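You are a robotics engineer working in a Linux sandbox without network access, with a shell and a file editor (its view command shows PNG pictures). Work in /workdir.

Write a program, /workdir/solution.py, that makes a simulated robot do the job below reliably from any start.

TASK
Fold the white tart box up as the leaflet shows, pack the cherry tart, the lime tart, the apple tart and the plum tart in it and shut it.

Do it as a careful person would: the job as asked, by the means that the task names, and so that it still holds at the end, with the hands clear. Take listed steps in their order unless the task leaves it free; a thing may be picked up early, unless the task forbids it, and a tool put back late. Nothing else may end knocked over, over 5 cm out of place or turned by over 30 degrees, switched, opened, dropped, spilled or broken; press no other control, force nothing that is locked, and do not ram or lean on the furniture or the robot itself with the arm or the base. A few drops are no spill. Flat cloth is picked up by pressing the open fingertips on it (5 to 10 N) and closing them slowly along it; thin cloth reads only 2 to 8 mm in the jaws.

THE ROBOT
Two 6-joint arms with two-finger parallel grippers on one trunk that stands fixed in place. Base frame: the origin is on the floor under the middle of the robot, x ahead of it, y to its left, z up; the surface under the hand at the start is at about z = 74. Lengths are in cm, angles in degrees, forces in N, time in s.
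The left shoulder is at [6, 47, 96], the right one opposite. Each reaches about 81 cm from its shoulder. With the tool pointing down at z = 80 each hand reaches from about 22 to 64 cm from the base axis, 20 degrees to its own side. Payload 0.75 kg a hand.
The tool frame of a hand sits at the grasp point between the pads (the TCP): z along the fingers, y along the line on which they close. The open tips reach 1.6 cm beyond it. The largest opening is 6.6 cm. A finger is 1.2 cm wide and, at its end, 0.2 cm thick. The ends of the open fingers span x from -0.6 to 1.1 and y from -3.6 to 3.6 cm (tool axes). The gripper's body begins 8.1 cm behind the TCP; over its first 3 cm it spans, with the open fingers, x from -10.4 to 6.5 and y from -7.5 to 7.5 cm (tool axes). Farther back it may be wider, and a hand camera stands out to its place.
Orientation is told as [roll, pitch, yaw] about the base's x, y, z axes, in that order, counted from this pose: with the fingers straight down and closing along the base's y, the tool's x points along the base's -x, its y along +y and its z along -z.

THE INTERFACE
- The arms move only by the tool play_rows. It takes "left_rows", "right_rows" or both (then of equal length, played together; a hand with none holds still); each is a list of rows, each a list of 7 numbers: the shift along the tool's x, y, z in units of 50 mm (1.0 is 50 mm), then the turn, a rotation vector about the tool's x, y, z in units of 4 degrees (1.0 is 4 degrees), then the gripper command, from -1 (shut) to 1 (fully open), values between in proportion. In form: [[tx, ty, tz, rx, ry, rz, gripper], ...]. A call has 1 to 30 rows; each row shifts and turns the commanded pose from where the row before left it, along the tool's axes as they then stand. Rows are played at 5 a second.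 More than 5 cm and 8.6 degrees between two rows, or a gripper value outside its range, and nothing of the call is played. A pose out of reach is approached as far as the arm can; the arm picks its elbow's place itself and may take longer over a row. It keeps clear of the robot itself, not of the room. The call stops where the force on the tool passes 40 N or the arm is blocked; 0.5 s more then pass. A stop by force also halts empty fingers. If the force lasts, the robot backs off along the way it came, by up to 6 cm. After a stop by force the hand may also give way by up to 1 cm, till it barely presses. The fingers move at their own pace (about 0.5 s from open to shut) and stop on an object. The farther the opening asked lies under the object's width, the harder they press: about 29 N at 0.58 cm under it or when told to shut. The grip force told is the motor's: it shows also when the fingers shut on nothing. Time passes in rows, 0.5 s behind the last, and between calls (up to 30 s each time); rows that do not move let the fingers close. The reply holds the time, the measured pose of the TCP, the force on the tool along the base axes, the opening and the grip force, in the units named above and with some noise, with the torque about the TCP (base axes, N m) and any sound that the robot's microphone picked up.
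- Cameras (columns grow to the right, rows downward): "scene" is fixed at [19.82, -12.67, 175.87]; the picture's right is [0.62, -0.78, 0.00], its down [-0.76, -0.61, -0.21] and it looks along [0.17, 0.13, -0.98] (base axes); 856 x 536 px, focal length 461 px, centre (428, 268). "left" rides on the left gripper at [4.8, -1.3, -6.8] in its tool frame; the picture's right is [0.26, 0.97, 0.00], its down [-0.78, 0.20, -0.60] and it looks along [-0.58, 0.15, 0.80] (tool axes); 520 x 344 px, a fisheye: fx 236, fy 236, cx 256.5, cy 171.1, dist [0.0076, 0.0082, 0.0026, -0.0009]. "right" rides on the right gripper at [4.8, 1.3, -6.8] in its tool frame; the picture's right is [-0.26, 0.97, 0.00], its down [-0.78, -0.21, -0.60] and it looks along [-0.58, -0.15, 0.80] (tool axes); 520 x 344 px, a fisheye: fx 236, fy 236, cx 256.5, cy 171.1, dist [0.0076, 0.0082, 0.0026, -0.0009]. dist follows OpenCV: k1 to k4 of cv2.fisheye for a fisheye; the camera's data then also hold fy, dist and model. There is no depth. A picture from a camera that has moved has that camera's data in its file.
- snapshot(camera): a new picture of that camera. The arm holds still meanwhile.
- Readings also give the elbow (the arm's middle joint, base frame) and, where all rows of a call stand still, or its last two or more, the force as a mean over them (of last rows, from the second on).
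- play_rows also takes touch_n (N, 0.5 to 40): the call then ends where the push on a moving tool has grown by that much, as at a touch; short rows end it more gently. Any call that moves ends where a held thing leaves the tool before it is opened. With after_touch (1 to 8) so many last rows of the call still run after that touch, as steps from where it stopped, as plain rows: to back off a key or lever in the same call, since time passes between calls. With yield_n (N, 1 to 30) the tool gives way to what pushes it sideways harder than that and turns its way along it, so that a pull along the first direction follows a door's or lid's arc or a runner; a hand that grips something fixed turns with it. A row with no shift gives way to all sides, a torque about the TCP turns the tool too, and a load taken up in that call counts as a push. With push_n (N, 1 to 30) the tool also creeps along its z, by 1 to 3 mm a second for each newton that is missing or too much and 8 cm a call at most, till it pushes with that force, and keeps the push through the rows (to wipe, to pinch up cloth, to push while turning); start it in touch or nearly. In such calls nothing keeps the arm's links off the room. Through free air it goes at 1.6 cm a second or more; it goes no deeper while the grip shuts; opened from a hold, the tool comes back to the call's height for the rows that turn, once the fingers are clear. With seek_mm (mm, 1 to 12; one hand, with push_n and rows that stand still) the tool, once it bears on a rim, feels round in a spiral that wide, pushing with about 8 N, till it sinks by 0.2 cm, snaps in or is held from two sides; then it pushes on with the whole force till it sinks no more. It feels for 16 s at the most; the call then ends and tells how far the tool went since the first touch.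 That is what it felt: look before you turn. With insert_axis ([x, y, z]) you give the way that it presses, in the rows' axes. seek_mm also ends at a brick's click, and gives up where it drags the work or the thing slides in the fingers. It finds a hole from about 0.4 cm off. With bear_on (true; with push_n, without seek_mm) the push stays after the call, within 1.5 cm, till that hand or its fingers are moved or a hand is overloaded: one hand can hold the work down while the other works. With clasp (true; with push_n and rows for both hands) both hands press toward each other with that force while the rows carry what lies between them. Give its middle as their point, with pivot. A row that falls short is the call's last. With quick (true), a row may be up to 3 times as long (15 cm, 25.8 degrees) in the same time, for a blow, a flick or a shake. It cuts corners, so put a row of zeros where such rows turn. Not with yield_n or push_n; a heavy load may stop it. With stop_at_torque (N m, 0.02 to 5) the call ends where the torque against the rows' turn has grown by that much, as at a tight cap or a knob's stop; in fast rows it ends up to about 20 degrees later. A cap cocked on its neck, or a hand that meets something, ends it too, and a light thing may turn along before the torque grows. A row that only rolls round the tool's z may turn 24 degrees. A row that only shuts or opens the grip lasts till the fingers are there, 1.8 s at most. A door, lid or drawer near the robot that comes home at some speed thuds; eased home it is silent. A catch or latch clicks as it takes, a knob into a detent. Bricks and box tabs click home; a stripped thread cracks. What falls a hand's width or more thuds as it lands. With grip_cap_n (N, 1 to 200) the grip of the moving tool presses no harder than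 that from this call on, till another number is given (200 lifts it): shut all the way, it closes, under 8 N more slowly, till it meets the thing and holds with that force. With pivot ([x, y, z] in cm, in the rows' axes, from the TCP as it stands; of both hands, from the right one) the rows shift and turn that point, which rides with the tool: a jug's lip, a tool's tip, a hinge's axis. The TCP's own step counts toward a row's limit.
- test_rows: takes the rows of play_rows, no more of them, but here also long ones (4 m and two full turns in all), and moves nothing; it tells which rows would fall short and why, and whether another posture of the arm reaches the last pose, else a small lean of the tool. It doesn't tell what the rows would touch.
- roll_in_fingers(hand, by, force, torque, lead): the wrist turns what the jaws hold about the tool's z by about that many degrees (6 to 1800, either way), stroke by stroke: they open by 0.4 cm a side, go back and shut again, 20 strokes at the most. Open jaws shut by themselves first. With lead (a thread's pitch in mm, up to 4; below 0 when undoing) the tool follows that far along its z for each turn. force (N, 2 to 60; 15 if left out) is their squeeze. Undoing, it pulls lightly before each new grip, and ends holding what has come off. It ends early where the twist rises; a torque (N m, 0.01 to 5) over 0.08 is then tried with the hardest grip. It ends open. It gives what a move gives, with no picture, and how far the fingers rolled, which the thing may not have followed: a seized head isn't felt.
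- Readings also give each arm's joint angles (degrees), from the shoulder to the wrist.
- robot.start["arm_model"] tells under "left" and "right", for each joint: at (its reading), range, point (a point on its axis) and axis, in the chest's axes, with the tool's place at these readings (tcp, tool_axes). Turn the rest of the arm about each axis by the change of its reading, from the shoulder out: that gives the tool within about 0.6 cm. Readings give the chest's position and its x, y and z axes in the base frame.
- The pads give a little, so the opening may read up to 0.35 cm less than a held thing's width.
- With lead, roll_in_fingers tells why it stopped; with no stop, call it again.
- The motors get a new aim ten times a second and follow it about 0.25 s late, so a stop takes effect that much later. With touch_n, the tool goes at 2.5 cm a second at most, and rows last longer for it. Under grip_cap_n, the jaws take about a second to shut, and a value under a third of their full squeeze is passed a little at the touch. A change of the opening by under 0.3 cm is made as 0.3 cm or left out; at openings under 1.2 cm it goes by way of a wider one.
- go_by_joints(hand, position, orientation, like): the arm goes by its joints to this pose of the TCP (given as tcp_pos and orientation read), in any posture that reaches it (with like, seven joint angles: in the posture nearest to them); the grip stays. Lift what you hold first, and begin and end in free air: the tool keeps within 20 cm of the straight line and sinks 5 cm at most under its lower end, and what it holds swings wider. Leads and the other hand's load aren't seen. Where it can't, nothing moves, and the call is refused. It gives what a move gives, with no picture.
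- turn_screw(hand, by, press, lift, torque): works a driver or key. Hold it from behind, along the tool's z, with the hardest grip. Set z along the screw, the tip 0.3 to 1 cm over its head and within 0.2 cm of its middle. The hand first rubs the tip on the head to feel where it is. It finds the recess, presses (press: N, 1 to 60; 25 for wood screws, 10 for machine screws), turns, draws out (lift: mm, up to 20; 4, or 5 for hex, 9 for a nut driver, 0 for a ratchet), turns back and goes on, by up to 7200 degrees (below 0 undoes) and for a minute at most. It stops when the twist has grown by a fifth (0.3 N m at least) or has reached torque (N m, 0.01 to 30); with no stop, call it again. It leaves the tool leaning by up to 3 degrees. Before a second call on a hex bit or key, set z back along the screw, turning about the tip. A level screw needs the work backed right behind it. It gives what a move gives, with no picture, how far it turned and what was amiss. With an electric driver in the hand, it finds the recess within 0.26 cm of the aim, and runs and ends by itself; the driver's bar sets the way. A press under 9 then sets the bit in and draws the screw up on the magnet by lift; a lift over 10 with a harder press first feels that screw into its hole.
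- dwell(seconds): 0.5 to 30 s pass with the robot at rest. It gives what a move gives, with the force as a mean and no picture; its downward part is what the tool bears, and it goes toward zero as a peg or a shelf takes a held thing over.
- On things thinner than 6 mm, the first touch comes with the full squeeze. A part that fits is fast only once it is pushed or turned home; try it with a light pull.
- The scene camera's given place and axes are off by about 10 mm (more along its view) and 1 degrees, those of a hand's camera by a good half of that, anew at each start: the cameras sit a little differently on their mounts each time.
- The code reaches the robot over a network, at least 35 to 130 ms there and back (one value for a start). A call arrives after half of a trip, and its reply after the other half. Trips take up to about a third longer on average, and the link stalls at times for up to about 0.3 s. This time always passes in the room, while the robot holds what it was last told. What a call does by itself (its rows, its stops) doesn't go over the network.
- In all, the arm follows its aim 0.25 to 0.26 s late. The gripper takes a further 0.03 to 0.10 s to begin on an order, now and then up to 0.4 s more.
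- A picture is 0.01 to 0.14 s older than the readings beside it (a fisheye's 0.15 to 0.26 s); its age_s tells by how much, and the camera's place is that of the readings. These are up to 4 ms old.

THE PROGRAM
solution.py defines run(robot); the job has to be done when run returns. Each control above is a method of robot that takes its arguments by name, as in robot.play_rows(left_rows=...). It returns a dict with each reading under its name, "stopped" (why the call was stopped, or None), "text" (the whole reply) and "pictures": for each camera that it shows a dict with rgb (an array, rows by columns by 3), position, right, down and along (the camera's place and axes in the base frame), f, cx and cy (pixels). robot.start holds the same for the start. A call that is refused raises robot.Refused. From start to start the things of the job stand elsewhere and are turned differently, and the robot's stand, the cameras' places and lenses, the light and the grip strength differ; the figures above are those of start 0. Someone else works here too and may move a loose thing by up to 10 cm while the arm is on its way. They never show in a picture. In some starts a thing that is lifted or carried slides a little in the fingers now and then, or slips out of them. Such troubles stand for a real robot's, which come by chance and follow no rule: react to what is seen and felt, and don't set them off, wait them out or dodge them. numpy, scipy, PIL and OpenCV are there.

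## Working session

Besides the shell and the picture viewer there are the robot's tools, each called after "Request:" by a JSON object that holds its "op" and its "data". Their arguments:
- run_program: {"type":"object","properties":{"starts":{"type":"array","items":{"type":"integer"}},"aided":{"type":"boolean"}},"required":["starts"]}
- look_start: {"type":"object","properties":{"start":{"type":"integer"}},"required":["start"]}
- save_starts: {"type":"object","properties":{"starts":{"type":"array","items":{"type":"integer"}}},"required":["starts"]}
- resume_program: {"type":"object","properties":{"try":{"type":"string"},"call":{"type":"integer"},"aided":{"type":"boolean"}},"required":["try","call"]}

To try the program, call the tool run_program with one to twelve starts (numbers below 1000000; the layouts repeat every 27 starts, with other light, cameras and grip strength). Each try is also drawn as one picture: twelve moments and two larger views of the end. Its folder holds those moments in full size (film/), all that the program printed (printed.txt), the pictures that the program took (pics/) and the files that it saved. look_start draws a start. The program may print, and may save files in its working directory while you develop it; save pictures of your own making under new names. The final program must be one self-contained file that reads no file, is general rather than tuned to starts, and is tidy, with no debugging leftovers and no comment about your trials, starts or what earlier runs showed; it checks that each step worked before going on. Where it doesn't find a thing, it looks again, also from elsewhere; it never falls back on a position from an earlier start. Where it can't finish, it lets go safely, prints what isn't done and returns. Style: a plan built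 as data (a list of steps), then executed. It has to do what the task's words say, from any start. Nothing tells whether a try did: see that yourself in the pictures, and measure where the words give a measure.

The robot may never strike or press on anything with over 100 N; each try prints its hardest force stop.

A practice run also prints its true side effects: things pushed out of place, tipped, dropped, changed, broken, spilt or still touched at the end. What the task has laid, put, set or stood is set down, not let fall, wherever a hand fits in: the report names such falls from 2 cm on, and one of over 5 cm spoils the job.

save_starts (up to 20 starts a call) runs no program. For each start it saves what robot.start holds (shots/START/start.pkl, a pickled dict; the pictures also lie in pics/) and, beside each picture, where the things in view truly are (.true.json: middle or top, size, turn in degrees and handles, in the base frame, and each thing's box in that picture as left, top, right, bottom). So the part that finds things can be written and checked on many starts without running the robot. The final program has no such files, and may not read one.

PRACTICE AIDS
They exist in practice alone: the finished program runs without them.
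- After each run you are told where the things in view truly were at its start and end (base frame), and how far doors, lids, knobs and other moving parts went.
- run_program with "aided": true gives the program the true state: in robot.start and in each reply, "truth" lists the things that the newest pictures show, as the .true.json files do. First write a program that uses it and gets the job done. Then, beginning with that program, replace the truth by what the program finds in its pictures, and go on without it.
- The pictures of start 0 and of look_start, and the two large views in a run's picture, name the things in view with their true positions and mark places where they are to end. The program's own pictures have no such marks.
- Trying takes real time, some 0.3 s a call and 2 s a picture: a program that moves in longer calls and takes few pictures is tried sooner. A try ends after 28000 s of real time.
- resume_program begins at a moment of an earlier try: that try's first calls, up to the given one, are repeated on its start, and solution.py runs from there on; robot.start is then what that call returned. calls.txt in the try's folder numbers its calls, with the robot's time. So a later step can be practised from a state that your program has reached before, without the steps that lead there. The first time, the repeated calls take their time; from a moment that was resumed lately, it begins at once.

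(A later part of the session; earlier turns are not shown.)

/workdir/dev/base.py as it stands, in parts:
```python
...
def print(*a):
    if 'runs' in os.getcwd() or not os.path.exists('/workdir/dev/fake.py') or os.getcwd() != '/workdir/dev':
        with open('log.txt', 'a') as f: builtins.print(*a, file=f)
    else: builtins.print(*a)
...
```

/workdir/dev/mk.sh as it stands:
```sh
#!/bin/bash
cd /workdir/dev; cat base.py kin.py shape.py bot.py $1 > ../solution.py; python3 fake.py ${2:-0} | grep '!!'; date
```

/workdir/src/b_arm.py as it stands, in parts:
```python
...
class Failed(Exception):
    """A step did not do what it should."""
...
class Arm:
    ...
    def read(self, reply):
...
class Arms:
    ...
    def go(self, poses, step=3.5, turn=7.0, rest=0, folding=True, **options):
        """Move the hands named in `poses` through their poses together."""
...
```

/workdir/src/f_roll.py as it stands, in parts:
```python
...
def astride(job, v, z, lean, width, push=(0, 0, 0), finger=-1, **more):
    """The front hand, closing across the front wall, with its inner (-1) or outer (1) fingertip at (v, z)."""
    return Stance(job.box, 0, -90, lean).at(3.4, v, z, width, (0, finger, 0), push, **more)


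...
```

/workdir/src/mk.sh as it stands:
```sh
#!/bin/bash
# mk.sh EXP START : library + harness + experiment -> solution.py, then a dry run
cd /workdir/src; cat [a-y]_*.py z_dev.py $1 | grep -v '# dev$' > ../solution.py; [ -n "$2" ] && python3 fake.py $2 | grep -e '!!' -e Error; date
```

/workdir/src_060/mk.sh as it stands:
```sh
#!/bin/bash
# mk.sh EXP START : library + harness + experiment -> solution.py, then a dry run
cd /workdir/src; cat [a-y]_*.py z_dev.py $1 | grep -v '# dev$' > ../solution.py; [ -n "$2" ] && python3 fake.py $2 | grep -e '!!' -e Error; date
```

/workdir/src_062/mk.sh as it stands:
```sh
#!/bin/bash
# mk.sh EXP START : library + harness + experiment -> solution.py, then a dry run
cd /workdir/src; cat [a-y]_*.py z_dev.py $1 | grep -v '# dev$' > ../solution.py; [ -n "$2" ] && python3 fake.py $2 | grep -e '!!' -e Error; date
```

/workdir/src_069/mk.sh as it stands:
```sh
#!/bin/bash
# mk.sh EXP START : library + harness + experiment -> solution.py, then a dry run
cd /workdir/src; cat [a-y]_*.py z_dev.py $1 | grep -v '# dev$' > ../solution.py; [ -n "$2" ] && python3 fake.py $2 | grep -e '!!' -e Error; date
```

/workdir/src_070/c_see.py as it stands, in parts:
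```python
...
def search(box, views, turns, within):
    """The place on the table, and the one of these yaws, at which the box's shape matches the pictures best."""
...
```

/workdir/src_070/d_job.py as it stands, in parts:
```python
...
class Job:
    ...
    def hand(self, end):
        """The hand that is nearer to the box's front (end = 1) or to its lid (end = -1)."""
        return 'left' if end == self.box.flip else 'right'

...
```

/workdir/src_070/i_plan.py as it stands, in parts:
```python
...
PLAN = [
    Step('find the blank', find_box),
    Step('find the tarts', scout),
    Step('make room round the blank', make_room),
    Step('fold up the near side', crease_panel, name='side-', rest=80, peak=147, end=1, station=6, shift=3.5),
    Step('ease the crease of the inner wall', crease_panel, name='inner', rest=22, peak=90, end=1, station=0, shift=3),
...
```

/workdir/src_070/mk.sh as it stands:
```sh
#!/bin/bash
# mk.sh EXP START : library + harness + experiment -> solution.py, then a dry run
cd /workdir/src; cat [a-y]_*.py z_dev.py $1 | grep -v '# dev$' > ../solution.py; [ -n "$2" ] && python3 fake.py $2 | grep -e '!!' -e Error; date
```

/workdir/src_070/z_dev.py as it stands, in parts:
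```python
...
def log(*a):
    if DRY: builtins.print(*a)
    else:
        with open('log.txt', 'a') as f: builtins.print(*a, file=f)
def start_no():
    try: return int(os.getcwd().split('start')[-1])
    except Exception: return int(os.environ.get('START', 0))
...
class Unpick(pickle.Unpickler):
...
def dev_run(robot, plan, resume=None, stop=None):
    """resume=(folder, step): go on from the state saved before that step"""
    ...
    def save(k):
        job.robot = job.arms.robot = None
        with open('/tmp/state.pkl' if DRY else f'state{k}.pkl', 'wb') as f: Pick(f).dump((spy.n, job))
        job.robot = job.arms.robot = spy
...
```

```bash
cd /workdir/runs && sed -n '16,200p' 075_start1084/log.txt | sed -E "s/, 'side.*//; s/ T \[[^]]*\]//; s/ r \[[^]]*\] F/ F/" | cut -c1-150
```

```text
   [285] right TRUTH ([41.7, 1.7, 74.1], 0.0, 0) {'front': 89.9, 'rim': 16.1, 'inner': 122.8
[286] t=416 l want [3.4 7.3 1.3] off [-0.02  0.08  0.97] F [-2.  3. 10.] w 0.86 gf 24.3
   [287] right TRUTH ([41.7, 1.7, 74.1], 0.0, 0) {'front': 90.6, 'rim': 55.6, 'inner': 122.9
[288] t=418 l want [3.4 7.3 1.5] off [-0.02  0.11  0.75] F [1. 0. 4.] w 0.82 gf 22.8
[289] t=419 l want [3.4  7.05 1.5 ] off [-0.03  0.01  0.73] F [-5.  4.  1.] w 1.56 gf 1.6
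[290] t=421 l want [3.4 7.3 1.5] off [-0.05  0.06  0.71] F [-5.  4.  1.] w 1.05 gf 6.1
[291] t=427 r want [-5.3  7.6  7.5] off [ 0.13 -0.06  0.2 ] F [-3. -9.  2.] w 0.0 gf 17.9
[292] t=428 r want [-5.3  7.6  6.6] off [0.18 0.17 0.43] F [1. 3. 3.] w 0.0 gf 18.2
[293] t=429 r want [-5.3  7.6  6.6] off [ 0.03 -0.13 -0.17] F [1. 1. 3.] w 0.0 gf 17.7
[294] t=430 r want [-5.3  7.6  6.6] off [-0.04 -0.11 -0.15] F [-2. -7.  1.] w 0.0 gf 18.2
[295] t=432 r want [-5.3  7.6  5.6] off [0.05 0.15 0.23] F [-3. -6.  7.] w 0.0 gf 18.3
[296] t=434 r want [-5.3  7.6  5.6] off [0.06 0.18 0.17] F [ 3.  3. 13.] w 0.0 gf 18.1
   [297] right TRUTH ([41.7, 1.7, 74.2], 0.0, 0) {'front': 90.4, 'rim': 58.8, 'inner': 119.2
[298] t=435 r want [-5.3  7.6  5.6] off [0.06 0.12 0.1 ] F [ 3.  3. 19.] w 0.0 gf 17.9
   [299] right TRUTH ([41.6, 1.7, 74.1], 0.0, 0) {'front': 90.5, 'rim': 60.3, 'inner': 119.2
[300] t=437 r want [-5.3  7.6  5.6] off [0.06 0.12 0.08] F [ 3.  2. 26.] w 0.0 gf 17.5
   [301] right TRUTH ([41.6, 1.7, 74.2], 0.0, 0) {'front': 90.5, 'rim': 60.9, 'inner': 118.6
[302] t=438 r want [-5.3  7.6  5.6] off [0.05 0.11 0.05] F [ 3.  1. 30.] w 0.0 gf 17.4
   [303] right TRUTH ([41.6, 1.7, 74.2], 0.0, 0) {'front': 90.4, 'rim': 62.7, 'inner': 117.0
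[304] t=440 r want [-5.3   7.45  7.1 ] off [ 0.01 -0.01 -0.33] F [ 2.  6. -2.] w 0.0 gf 18.0
[305] t=442 l want [3.4 7.3 1.5] off [-0.06  0.08  0.65] F [-1.  1.  4.] w 0.86 gf 16.9
[306] t=443 l want [3.4 7.3 1.5] off [-0.06  0.08  0.65] F [-1. -0.  4.] w 0.86 gf 16.9
[307] t=445 l want [3.4  7.05 1.5 ] off [-0.01  0.06  0.63] F [ 0. -1.  2.] w 1.52 gf 1.8
[308] t=447 l want [3.4 7.3 1.5] off [-0.04  0.1   0.61] F [ 1. -0.  3.] w 1.09 gf 2.4
[309] t=448 r want [-5.3  7.6  6.6] off [-0.01  0.08  0.12] F [-3. -8.  2.] w 0.0 gf 18.3
[310] t=450 r want [-5.3  7.6  5.6] off [0.06 0.14 0.21] F [-0. -2.  7.] w 0.0 gf 18.3
[311] t=452 r want [-5.3  7.6  5.6] off [0.03 0.1  0.14] F [-1. -3. 13.] w 0.0 gf 18.1
   [312] right TRUTH ([41.7, 1.7, 74.2], 0.0, 0) {'front': 90.5, 'rim': 60.7, 'inner': 118.8
[313] t=454 r want [-5.3  7.6  5.6] off [0.02 0.09 0.12] F [ 3.  0. 19.] w 0.0 gf 17.5
   [314] right TRUTH ([41.7, 1.7, 74.2], 0.0, 0) {'front': 90.5, 'rim': 61.0, 'inner': 118.5
[315] t=456 r want [-5.3  7.6  5.6] off [0.01 0.11 0.02] F [ 1.  1. 26.] w 0.0 gf 17.7
   [316] right TRUTH ([41.7, 1.7, 74.2], 1.0, 0) {'front': 90.3, 'rim': 66.5, 'inner': 113.3
[317] t=457 r want [-5.3  7.6  5.6] off [-0.02  0.03 -0.04] F [ 4.  2. 29.] w 0.0 gf 17.4
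   [318] right TRUTH ([41.7, 1.7, 74.2], 1.0, 0) {'front': 90.5, 'rim': 73.8, 'inner': 106.4
[319] t=459 r want [-5.3   7.35  7.1 ] off [-0.08 -0.13 -0.53] F [-1. -0. -4.] w 0.0 gf 17.6
[320] t=460 l want [3.4 7.3 1.5] off [-0.07  0.16  0.56] F [-2.  2.  2.] w 0.86 gf 11.6
[321] t=462 l want [3.4 7.3 1.5] off [-0.07  0.16  0.56] F [-2.  2.  2.] w 0.86 gf 11.5
[322] t=464 l want [3.4  7.05 1.5 ] off [-0.03  0.13  0.55] F [ 1. -1.  1.] w 1.48 gf 0.1
[323] t=466 l want [3.4 7.3 1.5] off [0.02 0.17 0.52] F [ 0. -1.  2.] w 0.86 gf 10.8
[324] t=467 r want [-5.3  7.6  6.6] off [0.01 0.07 0.19] F [-2. -8.  3.] w 0.0 gf 17.7
[325] t=468 r want [-5.3  7.6  6.6] off [-0.02  0.14  0.08] F [1. 2. 2.] w 0.0 gf 17.4
[326] t=468 r want [-5.3  7.6  6.6] off [-0.14 -0.11 -0.34] F [ 2.  7. -1.] w 0.0 gf 18.4
[327] t=470 r want [-5.3  7.6  5.6] off [-0.06  0.13  0.09] F [-0. -1.  3.] w 0.0 gf 17.5
[328] t=472 r want [-5.3  7.6  5.6] off [-0.07  0.13  0.02] F [ 1.  1. 11.] w 0.0 gf 17.5
   [329] right TRUTH ([41.7, 1.7, 74.1], 1.0, 0) {'front': 89.9, 'rim': 72.6, 'inner': 107.5
[330] t=474 r want [-5.3  7.6  5.6] off [-0.07  0.1   0.01] F [ 3.  3. 18.] w 0.0 gf 17.3
   [331] right TRUTH ([41.7, 1.7, 74.1], 1.0, 0) {'front': 90.0, 'rim': 73.0, 'inner': 107.2
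[332] t=475 r want [-5.3  7.6  5.6] off [-0.08  0.06 -0.06] F [ 2.  1. 24.] w 0.0 gf 17.9
   [333] right TRUTH ([41.7, 1.7, 74.2], 1.0, 0) {'front': 90.4, 'rim': 77.9, 'inner': 102.4
   !! ['heard: click, click']
[334] t=477 r want [-5.3  7.6  5.6] off [-0.09  0.05 -0.11] F [ 3.  6. 30.] w 0.0 gf 17.9
   [335] right TRUTH ([41.7, 1.7, 74.1], 1.0, 0) {'front': 90.5, 'rim': 79.8, 'inner': 100.6
[336] t=479 r want [-5.3   7.39  7.1 ] off [ 0.01 -0.16 -0.39] F [ 0. -1. -3.] w 0.0 gf 17.3
[337] t=481 r want [-5. -4. 12.] off [-0.09 -0.03 -0.1 ] F [ 2.  7. -3.] w 0.0 gf 18.1
[337] t=481 l want [3.4 6.5 9. ] off [-0.01  0.15 -0.17] F [-1.  1. -4.] w 2.69 gf 0.0
[338] t=485 l want [-2.   10.34 14.74] off [-0.2  -0.03 -0.  ] F [ 4. -4. -2.] w 6.59 gf 0.1
[338] t=485 r want [ -2.   -10.34  14.74] off [ 0.04 -0.03  0.18] F [-5. -4.  0.] w 6.59 gf 0.0
   [339] left TRUTH ([41.7, 1.7, 74.1], 1.0, 0) {'front': 89.6, 'rim': 78.6, 'inner': 100.4
   [340] right TRUTH ([41.7, 1.7, 74.1], 1.0, 0) {'front': 89.6, 'rim': 78.6, 'inner': 100.4
   SEE [40.91  1.87  0.59] {'front': 88.0, 'rim': 90.9, 'inner': 90.0
[341] t=489 l want [1.95 8.11 8.92] off [-0.28 -0.03 -0.05] F [ 1. -0.  2.] w 0.0 gf 26.0
[342] t=492 l want [1.5 8.  9. ] off [-0.29 -0.03 -0.15] F [ 4. -3. -4.] w 0.0 gf 25.7
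STEP 9 after call 342 t=492 survey []
[343] t=496 l want [-2. 11. 13.] off [-0.09 -0.02  0.07] F [ 1. -1.  2.] w 6.59 gf 0.1
[343] t=496 r want [ -2.   -10.34  14.74] off [-0.04  0.08  0.16] F [-4. -4. -0.] w 6.59 gf 0.1
   [344] left TRUTH ([41.7, 1.7, 74.2], 1.0, 0) {'front': 89.4, 'rim': 89.0, 'inner': 90.2
   [345] right TRUTH ([41.7, 1.7, 74.2], 1.0, 0) {'front': 89.4, 'rim': 89.0, 'inner': 90.2
   SEE [40.88  1.9   0.68] {'front': 89.3, 'rim': 90.1, 'inner': 90.0
STEP 10 after call 345 t=496
```

```bash
cd /workdir/src && cat > x10.py <<'E'
def press_rim(job):
    front = job.hand(1); arm = job.arms[front]
    def g(command, cap, rows=5, v=7.3, w=1.0):
        job.arms.go({front: [astride(job, v, 1.5, 0, w, (0, 0, -2), command=command, rows=rows)]}, grip_cap_n=cap)
        return f'{arm.opening}/{arm.squeeze:.0f}'
    for rep in range(5):
        for name in ('cap5', 'cap1', 'direct', 'direct-'):
            g(1.7, 200, 4, 6.95, 1.7); a = g(0, 200, 7); w = arm.opening
            b = {'cap5': lambda: g(0, 5), 'cap1': lambda: g(0, 1), 'direct': lambda: g(w, 200), 'direct-': lambda: g(w - .1, 200)}[name]()
            log('EXP', name, a, b)
    raise Failed('done')
def run(robot):
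    folder = {1082: '070_start1082', 1084: '070_start1084', 10: '069_start10', 22: '069_start22'}[start_no()]
    dev_run(robot, PLAN, resume=(folder, 8), stop=9)
E
./mk.sh x10.py
```

```text
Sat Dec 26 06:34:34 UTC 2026
```

Request:
{"op": "resume_program", "data": {"try": "070_start1082", "call": 335}}

```text
start 1082: the program ran to its end; ended at 626 s after 79 calls; force stops 0; side effects: none; picture: runs/077_start1082/film.png
truly, at the start (base frame, cm): white tart box middle [48.3, 7.0, 74.1], turned 149.0 degrees; cherry tart middle [48.7, 32.5, 74.9], turned 16.0 degrees; white tart box inside top [48.2, 6.9, 74.3], turned 149.0 degrees; lime tart middle [35.6, -31.1, 74.9], turned 121.0 degrees; apple tart middle [61.1, 36.8, 74.9], turned 121.0 degrees; plum tart middle [62.8, -27.5, 74.9], turned -142.0 degrees; white tart box right side middle [39.1, 12.5, 74.1], turned to -0.0 degrees (shut 90.0, open 0.0); white tart box right front ear middle [44.6, 21.7, 74.1], turned to -0.0 degrees (shut 90.0, open 0.0); white tart box right back ear middle [33.6, 3.3, 74.1], turned to 0.0 degrees (shut 90.0, open 0.0); white tart box front wall middle [53.8, 16.2, 74.1], turned to -0.0 degrees (shut 90.0, open 0.0); white tart box wall top middle [55.3, 18.7, 74.1], turned to -0.0 degrees (shut 90.0, open 0.0); white tart box right lid wing middle [29.1, -6.3, 74.1], turned to 0.0 degrees (shut 90.0, open 0.0); white tart box inner wall middle [56.7, 21.1, 74.1], turned to -0.0 degrees (shut 90.0, open 0.0); white tart box lid middle [37.6, -11.0, 74.1], turned to 0.0 degrees (shut 90.0, open 0.0); white tart box back wall middle [42.8, -2.2, 74.1], turned to -0.0 degrees (shut 90.0, open 0.0); white tart box lid flap middle [32.6, -19.3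, 74.1], turned to 0.0 degrees (shut 90.0, open 0.0)
truly, at the end (base frame, cm): white tart box middle [41.2, 1.5, 74.1], turned -180.0 degrees; cherry tart middle [48.7, 32.5, 74.9], turned 16.0 degrees; white tart box inside top [41.2, 1.3, 74.3], turned -180.0 degrees; lime tart middle [56.4, -32.6, 74.9], turned 106.0 degrees; apple tart middle [61.1, 36.8, 74.9], turned 121.0 degrees; plum tart middle [62.8, -27.5, 74.9], turned -142.0 degrees; white tart box left front ear middle [46.8, 9.4, 77.1], turned to 89.0 degrees (shut 90.0, open 0.0); white tart box left back ear middle [46.9, -6.2, 77.1], turned to 92.7 degrees (shut 90.0, open 0.0); white tart box right back ear middle [35.5, -6.2, 77.1], turned to 93.5 degrees (shut 90.0, open 0.0); white tart box inner wall middle [41.1, 15.4, 77.3], turned to 83.4 degrees (shut 90.0, open 0.0); white tart box back wall middle [41.2, -9.2, 74.2], turned to 0.1 degrees (shut 90.0, open 0.0); white tart box front wall middle [41.1, 12.2, 74.4], turned to 6.4 degrees (shut 90.0, open 0.0); white tart box left side middle [49.7, 1.5, 76.7], turned to 81.3 degrees (shut 90.0, open 0.0); white tart box right front ear middle [35.5, 9.1, 77.1], turned to 93.9 degrees (shut 90.0, open 0.0); white tart box wall top middle [41.1, 15.1, 74.8], turned to -1.0 degrees (shut 90.0, open 0.0); white tart box right side middle [32.6, 1.4, 76.7], turned to 80.8 degrees (shut 90.0, open 0.0)
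truly, parts that move: white tart box right side turns from 90 (shut) to 0 (open) degrees: -0 at the start, -0 to 81 on the way, 80.8 at the end; white tart box right front ear turns from 90 (shut) to 0 (open) degrees: -0 at the start, -0 to 94.1 on the way, 93.9 at the end; white tart box right back ear turns from 90 (shut) to 0 (open) degrees: 0 at the start, 0 to 93.6 on the way, 93.5 at the end; white tart box front wall turns from 90 (shut) to 0 (open) degrees: -0 at the start, -0 to 24.7 on the way, 6.4 at the end; white tart box wall top turns from 90 (shut) to 0 (open) degrees: -0 at the start, -1.1 to 11.3 on the way, -1 at the end; white tart box right lid wing turns from 90 (shut) to 0 (open) degrees: 0 at the start, 0 to 0.4 on the way, 0.4 at the end; white tart box inner wall turns from 90 (shut) to 0 (open) degrees: -0 at the start, -0 to 154.9 on the way, 83.4 at the end; white tart box lid turns from 90 (shut) to 0 (open) degrees: 0 at the start, -0.2 to 0 on the way, -0.2 at the end
FAILED done
```

Request:
{"op": "resume_program", "data": {"try": "070_start1084", "call": 272}}

```text
start 1084: the program ran to its end; ended at 533 s after 79 calls; force stops 0; side effects: none; picture: runs/078_start1084/film.png
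truly, at the start (base frame, cm): white tart box middle [43.7, -1.0, 74.1], turned 159.0 degrees; cherry tart middle [36.4, 21.4, 74.9], turned 28.0 degrees; white tart box inside top [43.6, -1.2, 74.3], turned 159.0 degrees; lime tart middle [37.1, -41.4, 74.9], turned -41.0 degrees; apple tart middle [61.9, 27.5, 74.9], turned 132.0 degrees; plum tart middle [54.0, -35.3, 74.9], turned 133.0 degrees; white tart box right front ear middle [37.5, 12.8, 74.1], turned to -0.0 degrees (shut 90.0, open 0.0); white tart box right side middle [33.7, 2.8, 74.1], turned to -0.0 degrees (shut 90.0, open 0.0); white tart box lid middle [36.3, -20.6, 74.1], turned to 0.0 degrees (shut 90.0, open 0.0); white tart box front wall middle [47.5, 9.0, 74.1], turned to -0.0 degrees (shut 90.0, open 0.0); white tart box left lid wing middle [45.2, -24.3, 74.1], turned to 0.0 degrees (shut 90.0, open 0.0); white tart box back wall middle [39.9, -11.0, 74.1], turned to -0.0 degrees (shut 90.0, open 0.0); white tart box wall top middle [48.5, 11.7, 74.1], turned to -0.0 degrees (shut 90.0, open 0.0); white tart box right lid wing middle [27.1, -17.5, 74.1], turned to 0.0 degrees (shut 90.0, open 0.0); white tart box lid flap middle [32.8, -29.7, 74.1], turned to 0.0 degrees (shut 90.0, open 0.0); white tart box inner wall middle [49.5, 14.4, 74.1], turned to -0.0 degrees (shut 90.0, open 0.0)
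truly, at the end (base frame, cm): white tart box middle [41.6, 1.4, 74.1], turned -179.0 degrees; cherry tart middle [40.4, 29.5, 74.9], turned 42.0 degrees; white tart box inside top [41.6, 1.3, 74.3], turned -179.0 degrees; lime tart middle [37.1, -41.4, 74.9], turned -41.0 degrees; apple tart middle [61.9, 27.5, 74.9], turned 132.0 degrees; plum tart middle [54.0, -35.3, 74.9], turned 133.0 degrees; white tart box inner wall middle [41.5, 10.5, 79.8], turned to 72.1 degrees (shut 90.0, open 0.0); white tart box wall top middle [41.4, 12.8, 78.5], turned to 33.3 degrees (shut 90.0, open 0.0); white tart box left front ear middle [47.0, 9.4, 77.0], turned to 88.8 degrees (shut 90.0, open 0.0); white tart box left back ear middle [47.4, -6.2, 77.0], turned to 91.7 degrees (shut 90.0, open 0.0); white tart box right back ear middle [36.0, -6.3, 77.1], turned to 93.3 degrees (shut 90.0, open 0.0); white tart box front wall middle [41.4, 11.2, 76.2], turned to 51.6 degrees (shut 90.0, open 0.0); white tart box back wall middle [41.8, -9.3, 74.2], turned to 0.1 degrees (shut 90.0, open 0.0); white tart box right front ear middle [35.8, 9.2, 77.1], turned to 88.2 degrees (shut 90.0, open 0.0); white tart box left side middle [50.1, 1.6, 76.7], turned to 83.0 degrees (shut 90.0, open 0.0); white tart box right side middle [33.1, 1.3, 76.7], turned to 81.3 degrees (shut 90.0, open 0.0)
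truly, parts that move: white tart box right front ear turns from 90 (shut) to 0 (open) degrees: -0 at the start, -0 to 99.6 on the way, 88.2 at the end; white tart box right side turns from 90 (shut) to 0 (open) degrees: -0 at the start, -0 to 87.9 on the way, 81.3 at the end; white tart box lid turns from 90 (shut) to 0 (open) degrees: 0 at the start, -0.1 to 0 on the way, -0.1 at the end; white tart box front wall turns from 90 (shut) to 0 (open) degrees: -0 at the start, -0 to 90.6 on the way, 51.6 at the end; white tart box left lid wing turns from 90 (shut) to 0 (open) degrees: 0 at the start, 0 to 0.3 on the way, 0.3 at the end; white tart box back wall turns from 90 (shut) to 0 (open) degrees: -0 at the start, -0 to 0.3 on the way, 0.1 at the end; white tart box wall top turns from 90 (shut) to 0 (open) degrees: -0 at the start, -0 to 59.3 on the way, 33.3 at the end; white tart box right lid wing turns from 90 (shut) to 0 (open) degrees: 0 at the start, 0 to 0.4 on the way, 0.4 at the end
FAILED done
```

```bash
cd /workdir/runs && for d in 077* 078*; do echo $d; grep EXP $d/log.txt | sort -s -k2,2 | awk '{a[$2]=a[$2] "  " $3 ">" $4} END {for (k in a) print k, a[k]}'; done
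```

```text
077_start1082
direct-   0.18/33>0.18/33  0.18/32>0.18/33  0.18/33>0.18/33  0.18/33>0.18/33  0.18/34>0.18/33
cap1   0.18/33>0.28/3  0.18/33>0.27/3  0.18/32>0.27/4  0.18/33>0.27/3  0.18/34>0.27/4
direct   0.18/32>0.18/33  0.18/33>0.18/33  0.18/33>0.18/33  0.18/34>0.18/33  0.18/33>0.18/33
cap5   0.18/33>0.25/7  0.18/33>0.25/7  0.18/32>0.25/7  0.18/32>0.25/8  0.18/33>0.25/7
078_start1084
direct-   0.82/33>0.9/6  0.82/33>0.9/6  0.82/33>0.9/6  0.82/33>0.9/6  0.82/33>0.9/7
cap1   0.82/33>0.97/4  0.82/33>0.97/4  0.82/33>0.97/4  0.82/33>0.97/3  0.82/32>0.97/4
direct   0.82/33>0.86/12  0.82/33>0.86/13  0.82/33>0.86/12  0.82/33>0.86/12  0.82/32>0.86/13
cap5   0.82/33>0.9/7  0.82/34>0.9/7  0.82/32>0.9/7  0.82/33>0.9/7  0.82/33>0.9/7
```

```bash
cd /workdir/runs && sed -n '1,22p' 077_start1082/log.txt | sed -E "s/, 'side.*//; s/ T \[[^]]*\]//" | cut -c1-190; echo; sed -n '1,14p' 074_start1082/log.txt | sed -E "s/, 'side.*//; s/ T \[[^]]*\]//" | cut -c1-190; ls 077_start1082/pics | head; sed -n 1,14p 077_start1082/calls.txt | cut -c1-200
```

```text
STEP 8 after call 335 t=485 roll_front []
[336] t=486 l want [-2. 11. 13.] off [-0.04  0.04 -0.35] r [-0.3 -0.3 -0.2] F [ 0. -1.  2.] w 6.57 gf 0.1
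[336] t=486 r want [ -2. -11.  13.] off [-0.11  0.07  0.15] r [ 0.1  0.2 -0.1] F [1. 1. 2.] w 6.43 gf 0.0
   SEE [40.93  1.5   0.14] {'front': 1.0, 'rim': 1.7, 'inner': 32.1
[339] t=489 l want [-13.86  29.54  21.6 ] off [ 0.2  -0.02 -0.03] r [-0.3 -0.3 -0.1] F [ 4. -3.  0.] w 6.57 gf 0.0
[340] t=493 r want [-0.  -5.5  2. ] off [-0.27  0.08 -0.05] r [0.1 0.2 0.1] F [1. 1. 2.] w 1.04 gf 0.0
[341] t=494 r want [-0.  -5.5  0.3] off [-0.2  -0.1   0.04] r [-0.4 -0.1  0.7] F [-5. -4. 20.] w 0.92 gf 0.1
[342] t=498 l want [ 3.4 22.   6. ] off [-0.1  -0.2  -0.44] r [-0.4 -0.1 -0.1] F [-3.  0.  2.] w 0.0 gf 8.5
[343] t=503 l want [3.4  6.64 8.72] off [ 0.33  0.17 -0.08] r [-0.6 -0.1  0.5] F [-5.  7.  3.] w 5.07 gf 0.8
[345] t=505 l want [3.4 4.1 5.4] off [ 0.04  0.38 -0.66] r [0.1 0.1 0.3] F [-5.  3.  4.] w 5.15 gf 0.1
[347] t=507 l want [3.4 5.2 2.5] off [ 0.02  0.31 -0.57] r [ 0.6  0.1 -0. ] F [-5.  5.  4.] w 3.33 gf 0.0
[349] t=509 l want [3.4 7.3 1.3] off [-0.11  0.03 -0.22] r [ 0.2 -0.2 -0.1] F [ 3. -4.  6.] w 0.18 gf 33.3
[351] t=511 l want [3.4  6.95 1.5 ] off [-0.18  0.24 -0.49] r [ 0.3  0.3 -0.3] F [ 2. -2. -1.] w 1.68 gf 0.1
[352] t=513 l want [3.4 7.3 1.5] off [-0.24  0.21 -0.47] r [ 0.2  0.5 -0.5] F [-1.  1. -0.] w 0.18 gf 33.0
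[353] t=515 l want [3.4 7.3 1.5] off [-0.23  0.21 -0.5 ] r [ 0.2  0.2 -0.3] F [ 4. -4. -1.] w 0.25 gf 6.8
EXP cap5 0.18/33 0.25/7
[354] t=516 l want [3.4  6.95 1.5 ] off [-0.26  0.29 -0.46] r [ 0.3  0.5 -0.4] F [-2.  1. -1.] w 1.75 gf 0.1
[355] t=518 l want [3.4 7.3 1.5] off [-0.25  0.17 -0.47] r [ 0.1  0.3 -0.5] F [ 3. -4.  0.] w 0.18 gf 33.1
[356] t=520 l want [3.4 7.3 1.5] off [-0.26  0.23 -0.49] r [ 0.2  0.3 -0.4] F [-0.  1. -1.] w 0.28 gf 2.9
EXP cap1 0.18/33 0.28/3
[357] t=522 l want [3.4  6.95 1.5 ] off [-0.2   0.18 -0.5 ] r [-0.   0.1 -0.3] F [ 5. -5. -2.] w 1.68 gf 0.1
[358] t=524 l want [3.4 7.3 1.5] off [-0.27  0.25 -0.48] r [ 0.2  0.3 -0.4] F [0. 1. 1.] w 0.18 gf 32.5

STEP 8 after call 335 t=485 roll_front []
[336] t=486 l want [-2. 11. 13.] off [-0.1   0.09 -0.38] r [-0.3 -0.3 -0.2] F [ 1. -1.  2.] w 6.57 gf 0.1
[336] t=486 r want [ -2. -11.  13.] off [-0.09  0.09  0.14] r [ 0.1  0.2 -0.1] F [1. 1. 2.] w 6.43 gf 0.0
   [337] left TRUTH ([41.2, 1.7, 74.2], 0.0, 0) {'inner': 35.9
   [338] right TRUTH ([41.2, 1.7, 74.2], 0.0, 0) {'inner': 35.9
   SEE [40.93  1.49  0.16] {'front': 1.0, 'rim': 1.8, 'inner': 32.2
[339] t=489 l want [-13.85  29.55  21.6 ] off [ 0.26 -0.07 -0.03] r [-0.4 -0.2 -0.2] F [ 4. -3.  0.] w 6.57 gf 0.0
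[340] t=493 r want [ 0.  -5.5  2. ] off [-0.21  0.   -0.08] r [-0.   0.1 -0. ] F [1. 1. 2.] w 1.04 gf 0.0
[341] t=495 r want [ 0.  -5.5  0.3] off [-0.31 -0.14  0.05] r [-0.4 -0.   0.8] F [-5. -4. 21.] w 0.94 gf 0.1
[342] t=498 l want [ 3.4 22.   6. ] off [-0.15 -0.23 -0.46] r [-0.2 -0.  -0.2] F [-4.  1.  2.] w 0.0 gf 8.5
[343] t=503 l want [3.4  6.64 8.72] off [-0.03 -0.32 -0.01] r [-0.7  0.1  0.2] F [-6.  5.  4.] w 5.07 gf 0.9
   [344] right TRUTH ([41.3, 1.8, 74.1], 0.0, 0) {'front': 73.3, 'rim': 7.1, 'inner': 61.4
[345] t=505 l want [3.4 4.1 5.4] off [ 0.   -0.13 -0.21] r [-0.5 -0.1  0.2] F [-4.  2.  6.] w 5.22 gf 0.8
   [346] right TRUTH ([41.3, 1.8, 74.1], 0.0, 0) {'front': 88.7, 'rim': 12.1, 'inner': 90.6
380_right.json
380_right.png
382_left.json
382_left.png
383_right.json
383_right.png
389_right.json
389_right.png
391_right.json
391_right.png
1 0.1 s snapshot
2 0.2 s snapshot
3 0.3 s snapshot
4 1.8 s go_by_joints
5 2.5 s go_by_joints
6 4.6 s play_rows
7 4.7 s snapshot
8 4.8 s snapshot
9 7.8 s play_rows
10 7.9 s snapshot
11 8.0 s snapshot
12 10.9 s play_rows
13 11.0 s snapshot
14 11.1 s snapshot
```

```bash
cd /workdir/src && cat e_ops.py
```

```text
from d_job import *  # dev


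# ---------------------------------------------------------------- folding a panel that lies on the table

PINCH_FROM = 30
PRESS, HARD = 17, 20    # N
GAP = 0.5    # between the outer finger and the panel as the hand comes down
LENGTH = {'side': 5.15, 'wing': 4.43, 'flap': 4.2, 'inner': 5.0}


class Crease:
    """Poses of a hand whose jaws close across a crease, with the inner finger on the panel that stays down."""

    def __init__(self, box, name, station, finger, lean=0):
        _, at, way, _ = PANELS[name]
        self.out = box.R @ [*way, 0]
        self.axis = np.cross(self.out, Z)
        self.origin = box.point(*np.where(way, at, station))
        self.level = tool(sin(lean) * self.axis - cos(lean) * Z, -finger * self.out)
        self.finger = finger

    def pose(self, inside, z, tilt, width, press=0.0, inward=0.0, command=None, share=0.0, rows=1):
        """The inner fingertip is `inside` the crease at height z, and the outer one is raised by `tilt` degrees."""
        R = rot(self.axis, tilt) @ self.level
        tip = fingertip(self.level, self.finger, width)
        point = self.origin - inside * self.out + z * Z
        across = np.array([0, -self.finger * width * share, 0])
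        return Pose(point + R @ across, R, tip + across, width if command is None else command,
                    -press * Z - inward * self.out, rows)


def seat(job, side, crease, inside, height):
    """Press the inner fingertip on the card; round a flat panel, tip the hand till the outer one bears on the table."""
    arm = job.arms[side]
    for _ in range(3):
        job.arms.go({side: [crease.pose(inside, height + 3, -1, WIDE)]})
        job.arms.settle(side, crease.pose(inside, CARD + 0.5, -1, WIDE, rows=2), within=0.2)
        for level in (-1.2, *np.arange(-1.9, -4.1, -0.3)):
            job.arms.go({side: [crease.pose(inside, CARD, level, WIDE, PRESS, share=0.12, rows=3)]}, rest=1)
            on_outer = 0.5 + 100 * arm.torque @ crease.axis / (WIDE * max(arm.force[2], 10))
            if on_outer > 0.3 or height > 0.6:
                break
        log('   LEVEL', round(level, 1), round(on_outer, 2))  # log
        if level < -1.2 or on_outer < 0.3:
            break
        crease.origin += 0.3 * crease.out    # the outer finger has come down on the panel
    return level - 0.3


def stroke(job, side, crease, length, angle, wanted, tilt):
    """Fold a panel from where it rests toward the angle wanted.

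    The inner finger pins the box down. The outer one takes the panel's edge along as the hand tips over,
    and, once the panel stands high enough not to slip off, draws it in.
    """
    span, height = length * cos(angle) + CARD / 2 * sin(angle), length * sin(angle)
    inside = min(WIDE - GAP - span, length + 0.2)
    flat = height < 0.6
    under = min(1.1 if flat else 0.8, inside - 0.3)    # so that the inner finger cannot slide into the crease
    pinch = angle > PINCH_FROM and wanted > 130

    def width(tilt):
        return inside * cos(tilt) + np.sqrt(max(length ** 2 - (height + inside * sin(tilt)) ** 2, 0))

    def at(tilt, width, press, command=None, rows=1):
        return crease.pose(inside, CARD, tilt, width, press, 3.5 if flat else 2, command, rows=rows)

    while not pinch and tilt > 5 and tilt + asin((height + inside * sin(tilt)) / length) > wanted:
        tilt -= 1
    level = seat(job, side, crease, inside, height)
    biting = crease.pose(inside, CARD, level, inside + span, PRESS, command=inside + span - under, share=0.12, rows=5)
    job.arms.go({side: [biting]}, rest=1, grip_cap_n=9 if pinch else 12)
    log('   BITE', round(job.arms[side].opening - inside - span + under, 2), 'of', round(under, 2))  # log
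    tilts = tilt * np.array([0.12, 0.3, 0.6, 1])
    job.arms.go({side: [at(t, width(t), PRESS, width(t) - under, 3 if flat else 1) for t in tilts]})
    job.view(OTHER[side])  # log
    closed = width(tilt)
    if pinch:
        folded = min(wanted, 90 + tilt + asin(inside * cos(tilt) / length))
        closed = min((inside * sin(folded) + CARD) / sin(folded - tilt), closed - under)
        press, rows = (HARD, 10) if folded > 135 else (10, 2)
        way = [at(tilt, w, force) for w, force in np.linspace((width(tilt) - under, 10), (closed, press), 6)]
        job.arms.go({side: way + [at(tilt, closed, press, closed - 0.4, rows)]}, grip_cap_n=30)
        job.view(OTHER[side])  # log
    way = [crease.pose(inside, CARD, tilt, w, 5) for w in np.linspace(closed, WIDE, int((WIDE - closed) / 0.6) + 3)]
    job.arms.go({side: way + [crease.pose(inside, 3, tilt * 0.7, WIDE), crease.pose(inside, 8, tilt * 0.3, WIDE)]})


def crease_panel(job, name, rest, peak, end, station, shift):
    """Fold a panel up from the table, stroke by stroke and as far as `peak`, until it stays at the angle `rest`.

    end: the end of the box whose hand does it; station: where along the crease; shift: see Job.bench.
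    """
    side, length, bench = job.hand(end), LENGTH[name.strip('+-')], job.bench(shift, whole=name.endswith('-'))
    walls = [other for other in standing(job.box) if name not in carried_by(other)]
    ears = [other for other in CREASES if PANELS[other][0] == name and 'ear' in other]

    def merit(finger, lean=0, tilt=40, insides=(1, 4)):
        crease = Crease(job.box, name, station, finger, lean)
        least = 1.5
        for pose in [crease.pose(insides[0], CARD, -3, WIDE), crease.pose(insides[0], CARD, tilt, 5),
                     crease.pose(insides[0], CARD, tilt, WIDE), crease.pose(insides[1], CARD, tilt, 1.5)]:
            middles, radii = hand_spheres(pose.p, pose.R, pose.width)
            room = (job.box.distance(middles, walls) - radii).min() + 0.7
            least = min(least, ease(side, pose.p, pose.R), room)
        facing_box = np.sign(crease.level[:, 0] @ (crease.origin - job.box.point(0, -5)))
        return least + min(least, 0) * 3 + 0.3 * facing_box - abs(lean) / 20 + tilt / 12

    def inspect():
        job.park(OTHER[side])
        crease, views, angle = Crease(job.box, name, station, finger), [], job.box.fold[name]
        outside, far_inside, over = (crease.pose(inside, 10.5, 0, WIDE) for inside in (-2, 15, 9))
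        for pose in (outside if ease(side, outside.p, outside.R) > 0.3 else far_inside, over):
            job.travel(**{side: pose})
            views.append(job.view(side))
        bent_ears = [sweep(ear, -40, 9, 8) for ear in ears if angle > PINCH_FROM]
        job.look(views + [job.view(OTHER[side])], [sweep(name, 0, int(min(angle + 65, 108)), 3)] + bent_ears)
        return job.box.fold[name]

    drag_box(job, bench)
    finger = max((1, -1), key=merit)
    angle = inspect()
    for _ in range(14):
        if angle > rest:
            return
        if not job.box.near(bench, 2.2):
            drag_box(job, bench)
            angle = inspect()
        inside = min(WIDE - GAP - length * cos(angle), length)
        choices = [(lean, tilt) for lean in (-18, -9, 0, 9, 18) for tilt in (32, 36, 40, 44)]
        lean, tilt = max(choices, key=lambda choice: merit(finger, *choice, (inside, inside))
                         - abs(choice[0]) / 15 * (angle < 10))
        log('   stroke', finger, lean, tilt, 0, round(merit(finger, lean, tilt, (inside, inside)) - tilt / 12, 1))  # log
        stroke(job, side, Crease(job.box, name, station, finger, lean), length, angle, peak, tilt)
        peak += 3 * (angle > PINCH_FROM + 25)
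        angle = inspect()
    if angle <= rest:
        raise Failed(f'the {name} would not fold')


# ---------------------------------------------------------------- moving and holding the box

def drag_box(job, bench, slack=1):
    """Slide the box under the fingertips of both hands to this place."""
    press, friction = 8, 0.45
    spots = {1: (7.85, WALL) if job.box.fold['front'] > 80 else (11, CARD), -1: (-19, CARD)}
    for more in (0, 0, 0.5, 1):
        box = job.box
        if box.near(bench, slack + more):
            return

        def pressing(end, share, above, down=0.0, along=0.0):
            u, (v, z) = np.clip(42 - box.x, -3, 0), spots[end]
            moved = box.toward(bench, 1.07 * share)
            way = moved.R.T @ unit(bench.point(u, v) - box.point(u, v))
            return Stance(moved, -90 * end).at(u, v, z + above, 3, push=along * way - down * Z, rows=2)

        job.travel(**{job.hand(end): pressing(end, 0, 2.5) for end in spots})
        job.arms.go({job.hand(end): [pressing(end, 0, 0.3), pressing(end, 0, 0, press)]
                     + [pressing(end, share, 0, press, friction * press) for share in np.linspace(0, 1, 6)]
                     + [pressing(end, 1, 0, press, friction * press), pressing(end, 1, 0, press),
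                        pressing(end, 1, 0.5), pressing(end, 1, 11 - spots[end][1])] for end in spots}, rest=2)
        job.box = box.toward(bench, 1)
        job.look([job.view(side) for side in SIGN])
    if not job.box.near(bench, slack + 1.2):
        raise Failed('the box would not slide into reach')


def hold(job, end, v=5.0, lean=25, press=13):
    """Pin the box's floor down with the hand from that end."""
    stance, side = Stance(job.box, 0, -90 * end, lean), job.hand(end)

    def at(z, down=0.0):
        return stance.at(0, v * end, z, 1, (0, end, 0), -down * Z, rows=2)

    job.travel(**{side: at(2)})
    job.arms.go({side: [at(CARD + 0.3), at(CARD, press)]})


def ear_name(end, sign):
    return f"{'front' if end > 0 else 'back'} ear{'+' if sign > 0 else '-'}"


def fold_ear(job, end, sign):
    """Sweep an ear round with one fingertip, low down, and pinch it onto its side wall so that it stays in."""
    name, side, mirror = ear_name(end, sign), job.hand(end), np.array([sign, end, 1])
    wall = 8.15 + 5 * cos(job.box.fold['side' + name[-1]])

    def finger(u, v, z, lean, width=WIDE, push=(0, 0, 0), **more):
        skew = np.clip(8 * (u - 11), 0, 25) * (sign < 0)    # keeps the hand off the robot's body
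        stance = Stance(job.box, 90 * end, -(90 + skew) * end, lean)
        return stance.at(*mirror * [u, v, z], width, (-sign, 0, 0), mirror * push, **more)

    bent = max(-job.box.fold[name], 0)
    start = wall + 2.4 + 5.9 * sin(bent), 7.8 + 4.5 * cos(bent)
    sweeping = [finger(*start, 1.4, 40, 0.6), finger(8.2, 12.3, 1.4, 40, 1.5), finger(5.3, 11.0, 1.9, 40),
                finger(4.2, 9.3, 2.3, 33), finger(4.0, 7.2, 2.3, 25, 6, -Y), finger(4.6, 5.0, 2.2, 20, 5.2, -Y)]
    pinching = [finger(5.5, 3.9, 2.0, 18, 4.1), finger(6.4, 3.4, 1.8, 18, 3), finger(7.2, 3.2, 1.8, 18, 2),
                finger(7.8, 3.2, 1.8, 18, 1.2), finger(7.8, 3.2, 1.8, 18, 1.2, command=0.3, rows=3)]
    leaving = [finger(6.4, 3.2, 1.8, 18, 2.1, rows=2), finger(4.8, 3.6, 2.2, 18, 3.6, rows=2),
               finger(3.6, 5, 2.8, 18, 4.7, rows=2), finger(1.8, 6, 3.3, 18, 6.4, rows=3),
               finger(1.8, 6, 3.3, 18, 6.4), finger(2.2, 6.5, 5, 18), finger(2.5, 7, 10, 10)]
    job.travel(**{side: finger(*start, 8, 40, 0.6)})
    job.arms.go({side: sweeping}, step=1.5)
    job.view(job.hand(-end))  # log
    job.arms.go({side: pinching}, grip_cap_n=16)
    job.view(job.hand(-end))  # log
    job.arms.go({side: leaving}, step=2, rest=2)


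def fold_ears(job, end):
    """Turn in both ears at one end of the box."""
    names = {sign: ear_name(end, sign) for sign in (1, -1)}

    def sticking_out():
        return [sign for sign, name in names.items() if job.box.fold[name] < (60 if end > 0 else 82)]

    def turned_in():
        job.survey([sweep(name, -48, 116, 4) for name in names.values()])
        return not sticking_out()

    for _ in until(turned_in, 5, 'the ears would not stay in'):
        drag_box(job, job.bench(nearest=41))
        job.park(job.hand(end))
        hold(job, -end)
        for sign in sticking_out():
            fold_ear(job, end, sign)
```

```bash
cd /workdir/runs && ls 077_start1082/pics/*.png 074_start1082/pics/*.png | head -30; python3 - <<'E'
from PIL import Image
import glob
rows=[]
for d in ('077_start1082','074_start1082'):
    f=sorted(glob.glob(f'/workdir/runs/{d}/pics/*_right.png'))
    rows.append([x for x in f][:5]); print(rows[-1])
W,H=390,258
im=Image.new('RGB',(W*4,H*2))
for j,r in enumerate(rows):
    for i,f in enumerate(r[1:5]): im.paste(Image.open(f).resize((W,H)),(i*W,j*H))
im.save('/tmp/m.png')
E
```

```text
074_start1082/pics/380_right.png
074_start1082/pics/382_left.png
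074_start1082/pics/383_right.png
074_start1082/pics/389_right.png
074_start1082/pics/391_right.png
074_start1082/pics/393_right.png
074_start1082/pics/396_right.png
074_start1082/pics/399_right.png
074_start1082/pics/409_right.png
074_start1082/pics/411_right.png
074_start1082/pics/413_right.png
074_start1082/pics/418_left.png
074_start1082/pics/419_right.png
074_start1082/pics/423_left.png
074_start1082/pics/424_right.png
077_start1082/pics/380_right.png
077_start1082/pics/382_left.png
077_start1082/pics/383_right.png
077_start1082/pics/389_right.png
077_start1082/pics/391_right.png
077_start1082/pics/393_right.png
077_start1082/pics/395_right.png
['/workdir/runs/077_start1082/pics/380_right.png', '/workdir/runs/077_start1082/pics/383_right.png', '/workdir/runs/077_start1082/pics/389_right.png', '/workdir/runs/077_start1082/pics/391_right.png', '/workdir/runs/077_start1082/pics/393_right.png']
['/workdir/runs/074_start1082/pics/380_right.png', '/workdir/runs/074_start1082/pics/383_right.png', '/workdir/runs/074_start1082/pics/389_right.png', '/workdir/runs/074_start1082/pics/391_right.png', '/workdir/runs/074_start1082/pics/393_right.png']
```

View /tmp/m.png

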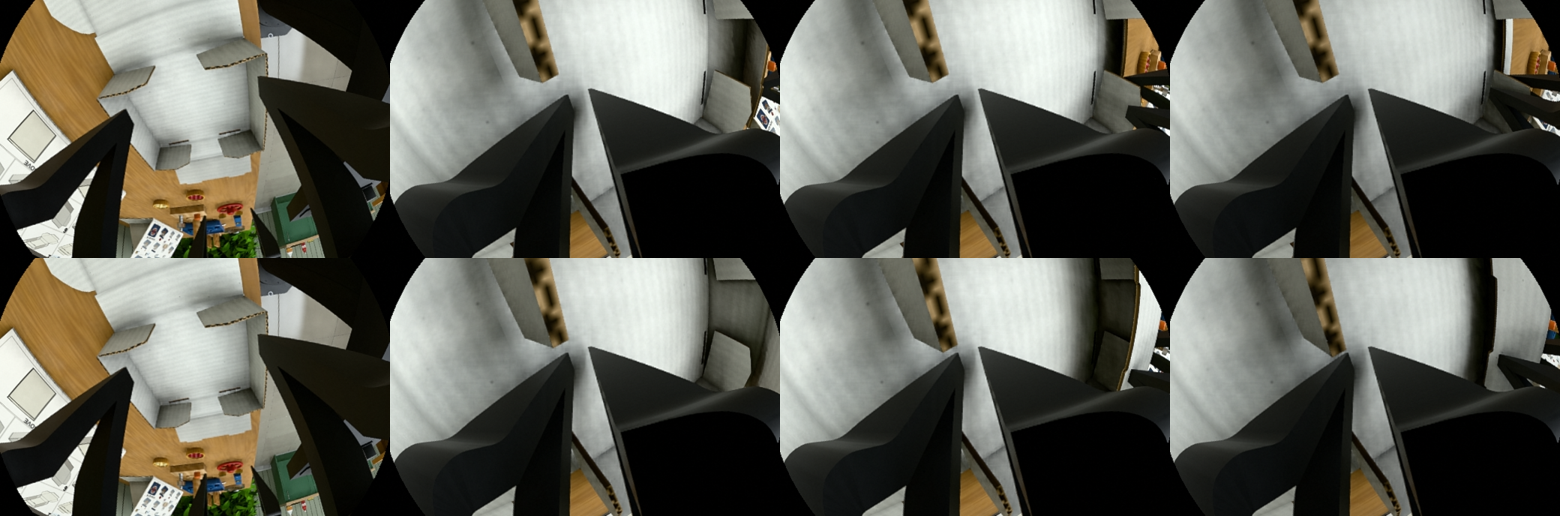

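```bash
cd /workdir/src && cat > t50.py <<'E'
import re,glob,sys
for pat in sys.argv[1:]:
  for d in sorted(glob.glob(f'/workdir/runs/{pat}')):
    try: L=open(d+'/log.txt').read().split('\n')
    except Exception: continue
    on=False; T={}; out=''; want=0
    for l in L:
        if l.startswith('STEP'): on='roll_front' in l
        if 'TRUTH' in l and '{' in l:
            t=eval(l[l.index('{'):]); 
            if want: out+=f" -> {t.get('front',0):.0f}/{t.get('rim',0):.0f}/{t.get('inner',0):.0f}"; want-=1
            T=T|t
        if on and re.search(r'want \[\s*3.4\s+22\. ',l): out+=f"  rest {T.get('front',0):.0f}/{T.get('inner',0):.0f}"; want=2
    if out: print(d.split('/')[-1],out)
E
python3 t50.py '06[0-9]_*' '07*' | sort -k3 -t' ' | awk '{print}' | sort -t/ -k2 -n | cut -c1-120
```

```text
077_start1082   rest 0/0
078_start1084   rest 0/0
070_start1105   rest 0/20 -> 83/9/38 -> 91/15/89
060_start15   rest 0/22 -> 83/8/39 -> 91/14/91
062_start17   rest 0/22 -> 80/9/40 -> 85/13/90
060_start11   rest 0/23 -> 81/9/43 -> 91/13/88
060_start7   rest 0/23 -> 79/10/42 -> 87/14/92
060_start0   rest 0/24 -> 81/8/42 -> 88/13/89
069_start20   rest 0/24 -> 78/9/43 -> 87/13/90
062_start6   rest 0/25 -> 79/8/43 -> 85/13/91
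060_start21   rest 0/26 -> 83/8/44 -> 91/14/88
062_start1   rest 0/26 -> 83/7/42 -> 91/14/92
062_start8   rest 0/26 -> 76/9/48 -> 84/13/94
069_start18   rest 0/26 -> 82/8/42 -> 91/14/90
069_start5   rest 0/26 -> 82/8/44 -> 91/13/92
070_start1080   rest 0/26 -> 76/9/47 -> 82/13/94
070_start1086   rest 0/26 -> 78/8/45 -> 83/13/92
070_start1092   rest 0/26 -> 80/7/43 -> 88/13/90
062_start14   rest 0/27 -> 79/8/46 -> 88/13/91
062_start2   rest 0/27 -> 80/8/46 -> 88/13/92
069_start13   rest 0/27 -> 75/9/50 -> 84/13/91
069_start3   rest 0/27 -> 76/9/48 -> 85/13/93
069_start9   rest 3/27 -> 73/9/52 -> 83/13/92
070_start1094   rest 0/27 -> 81/7/45 -> 88/13/92
060_start16   rest 0/28 -> 77/9/47 -> 84/14/92
062_start12   rest 0/29 -> 75/9/52 -> 86/12/93
069_start11   rest 0/29 -> 79/7/47 -> 88/13/90
070_start1081   rest 0/29 -> 73/9/53 -> 82/12/95
069_start25   rest 0/30 -> 73/9/57 -> 85/13/94
070_start1088   rest 0/30 -> 70/10/58 -> 82/12/94
070_start1097   rest 0/30 -> 72/10/58 -> 82/12/94
060_start24   rest 0/31 -> 72/10/57 -> 84/13/94
062_start4   rest 0/31 -> 75/8/56 -> 89/12/92
069_start15   rest 0/31 -> 71/10/58 -> 84/12/94
069_start22   rest 0/31 -> 74/8/57 -> 88/12/92
070_start1087   rest 0/31 -> 71/9/58 -> 83/13/94
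070_start1096   rest 0/31 -> 71/10/59 -> 85/13/94
073_start22   rest 0/31 -> 73/9/58 -> 87/12/90
076_start22   rest 0/31 -> 75/8/56 -> 89/12/92
069_start10   rest 0/32 -> 74/8/57 -> 88/12/92
069_start23   rest 0/32 -> 71/10/59 -> 82/12/94
070_start1084   rest 0/33 -> 71/8/58 -> 84/12/92
072_start1084   rest 0/33 -> 71/8/58 -> 86/12/92
075_start1084   rest 0/33 -> 72/8/58 -> 85/12/92
070_start1082   rest 0/36 -> 73/7/61 -> 88/12/91
071_start1082   rest 0/36 -> 73/7/62 -> 88/12/91
074_start1082   rest 0/36 -> 73/7/61 -> 89/12/91
```

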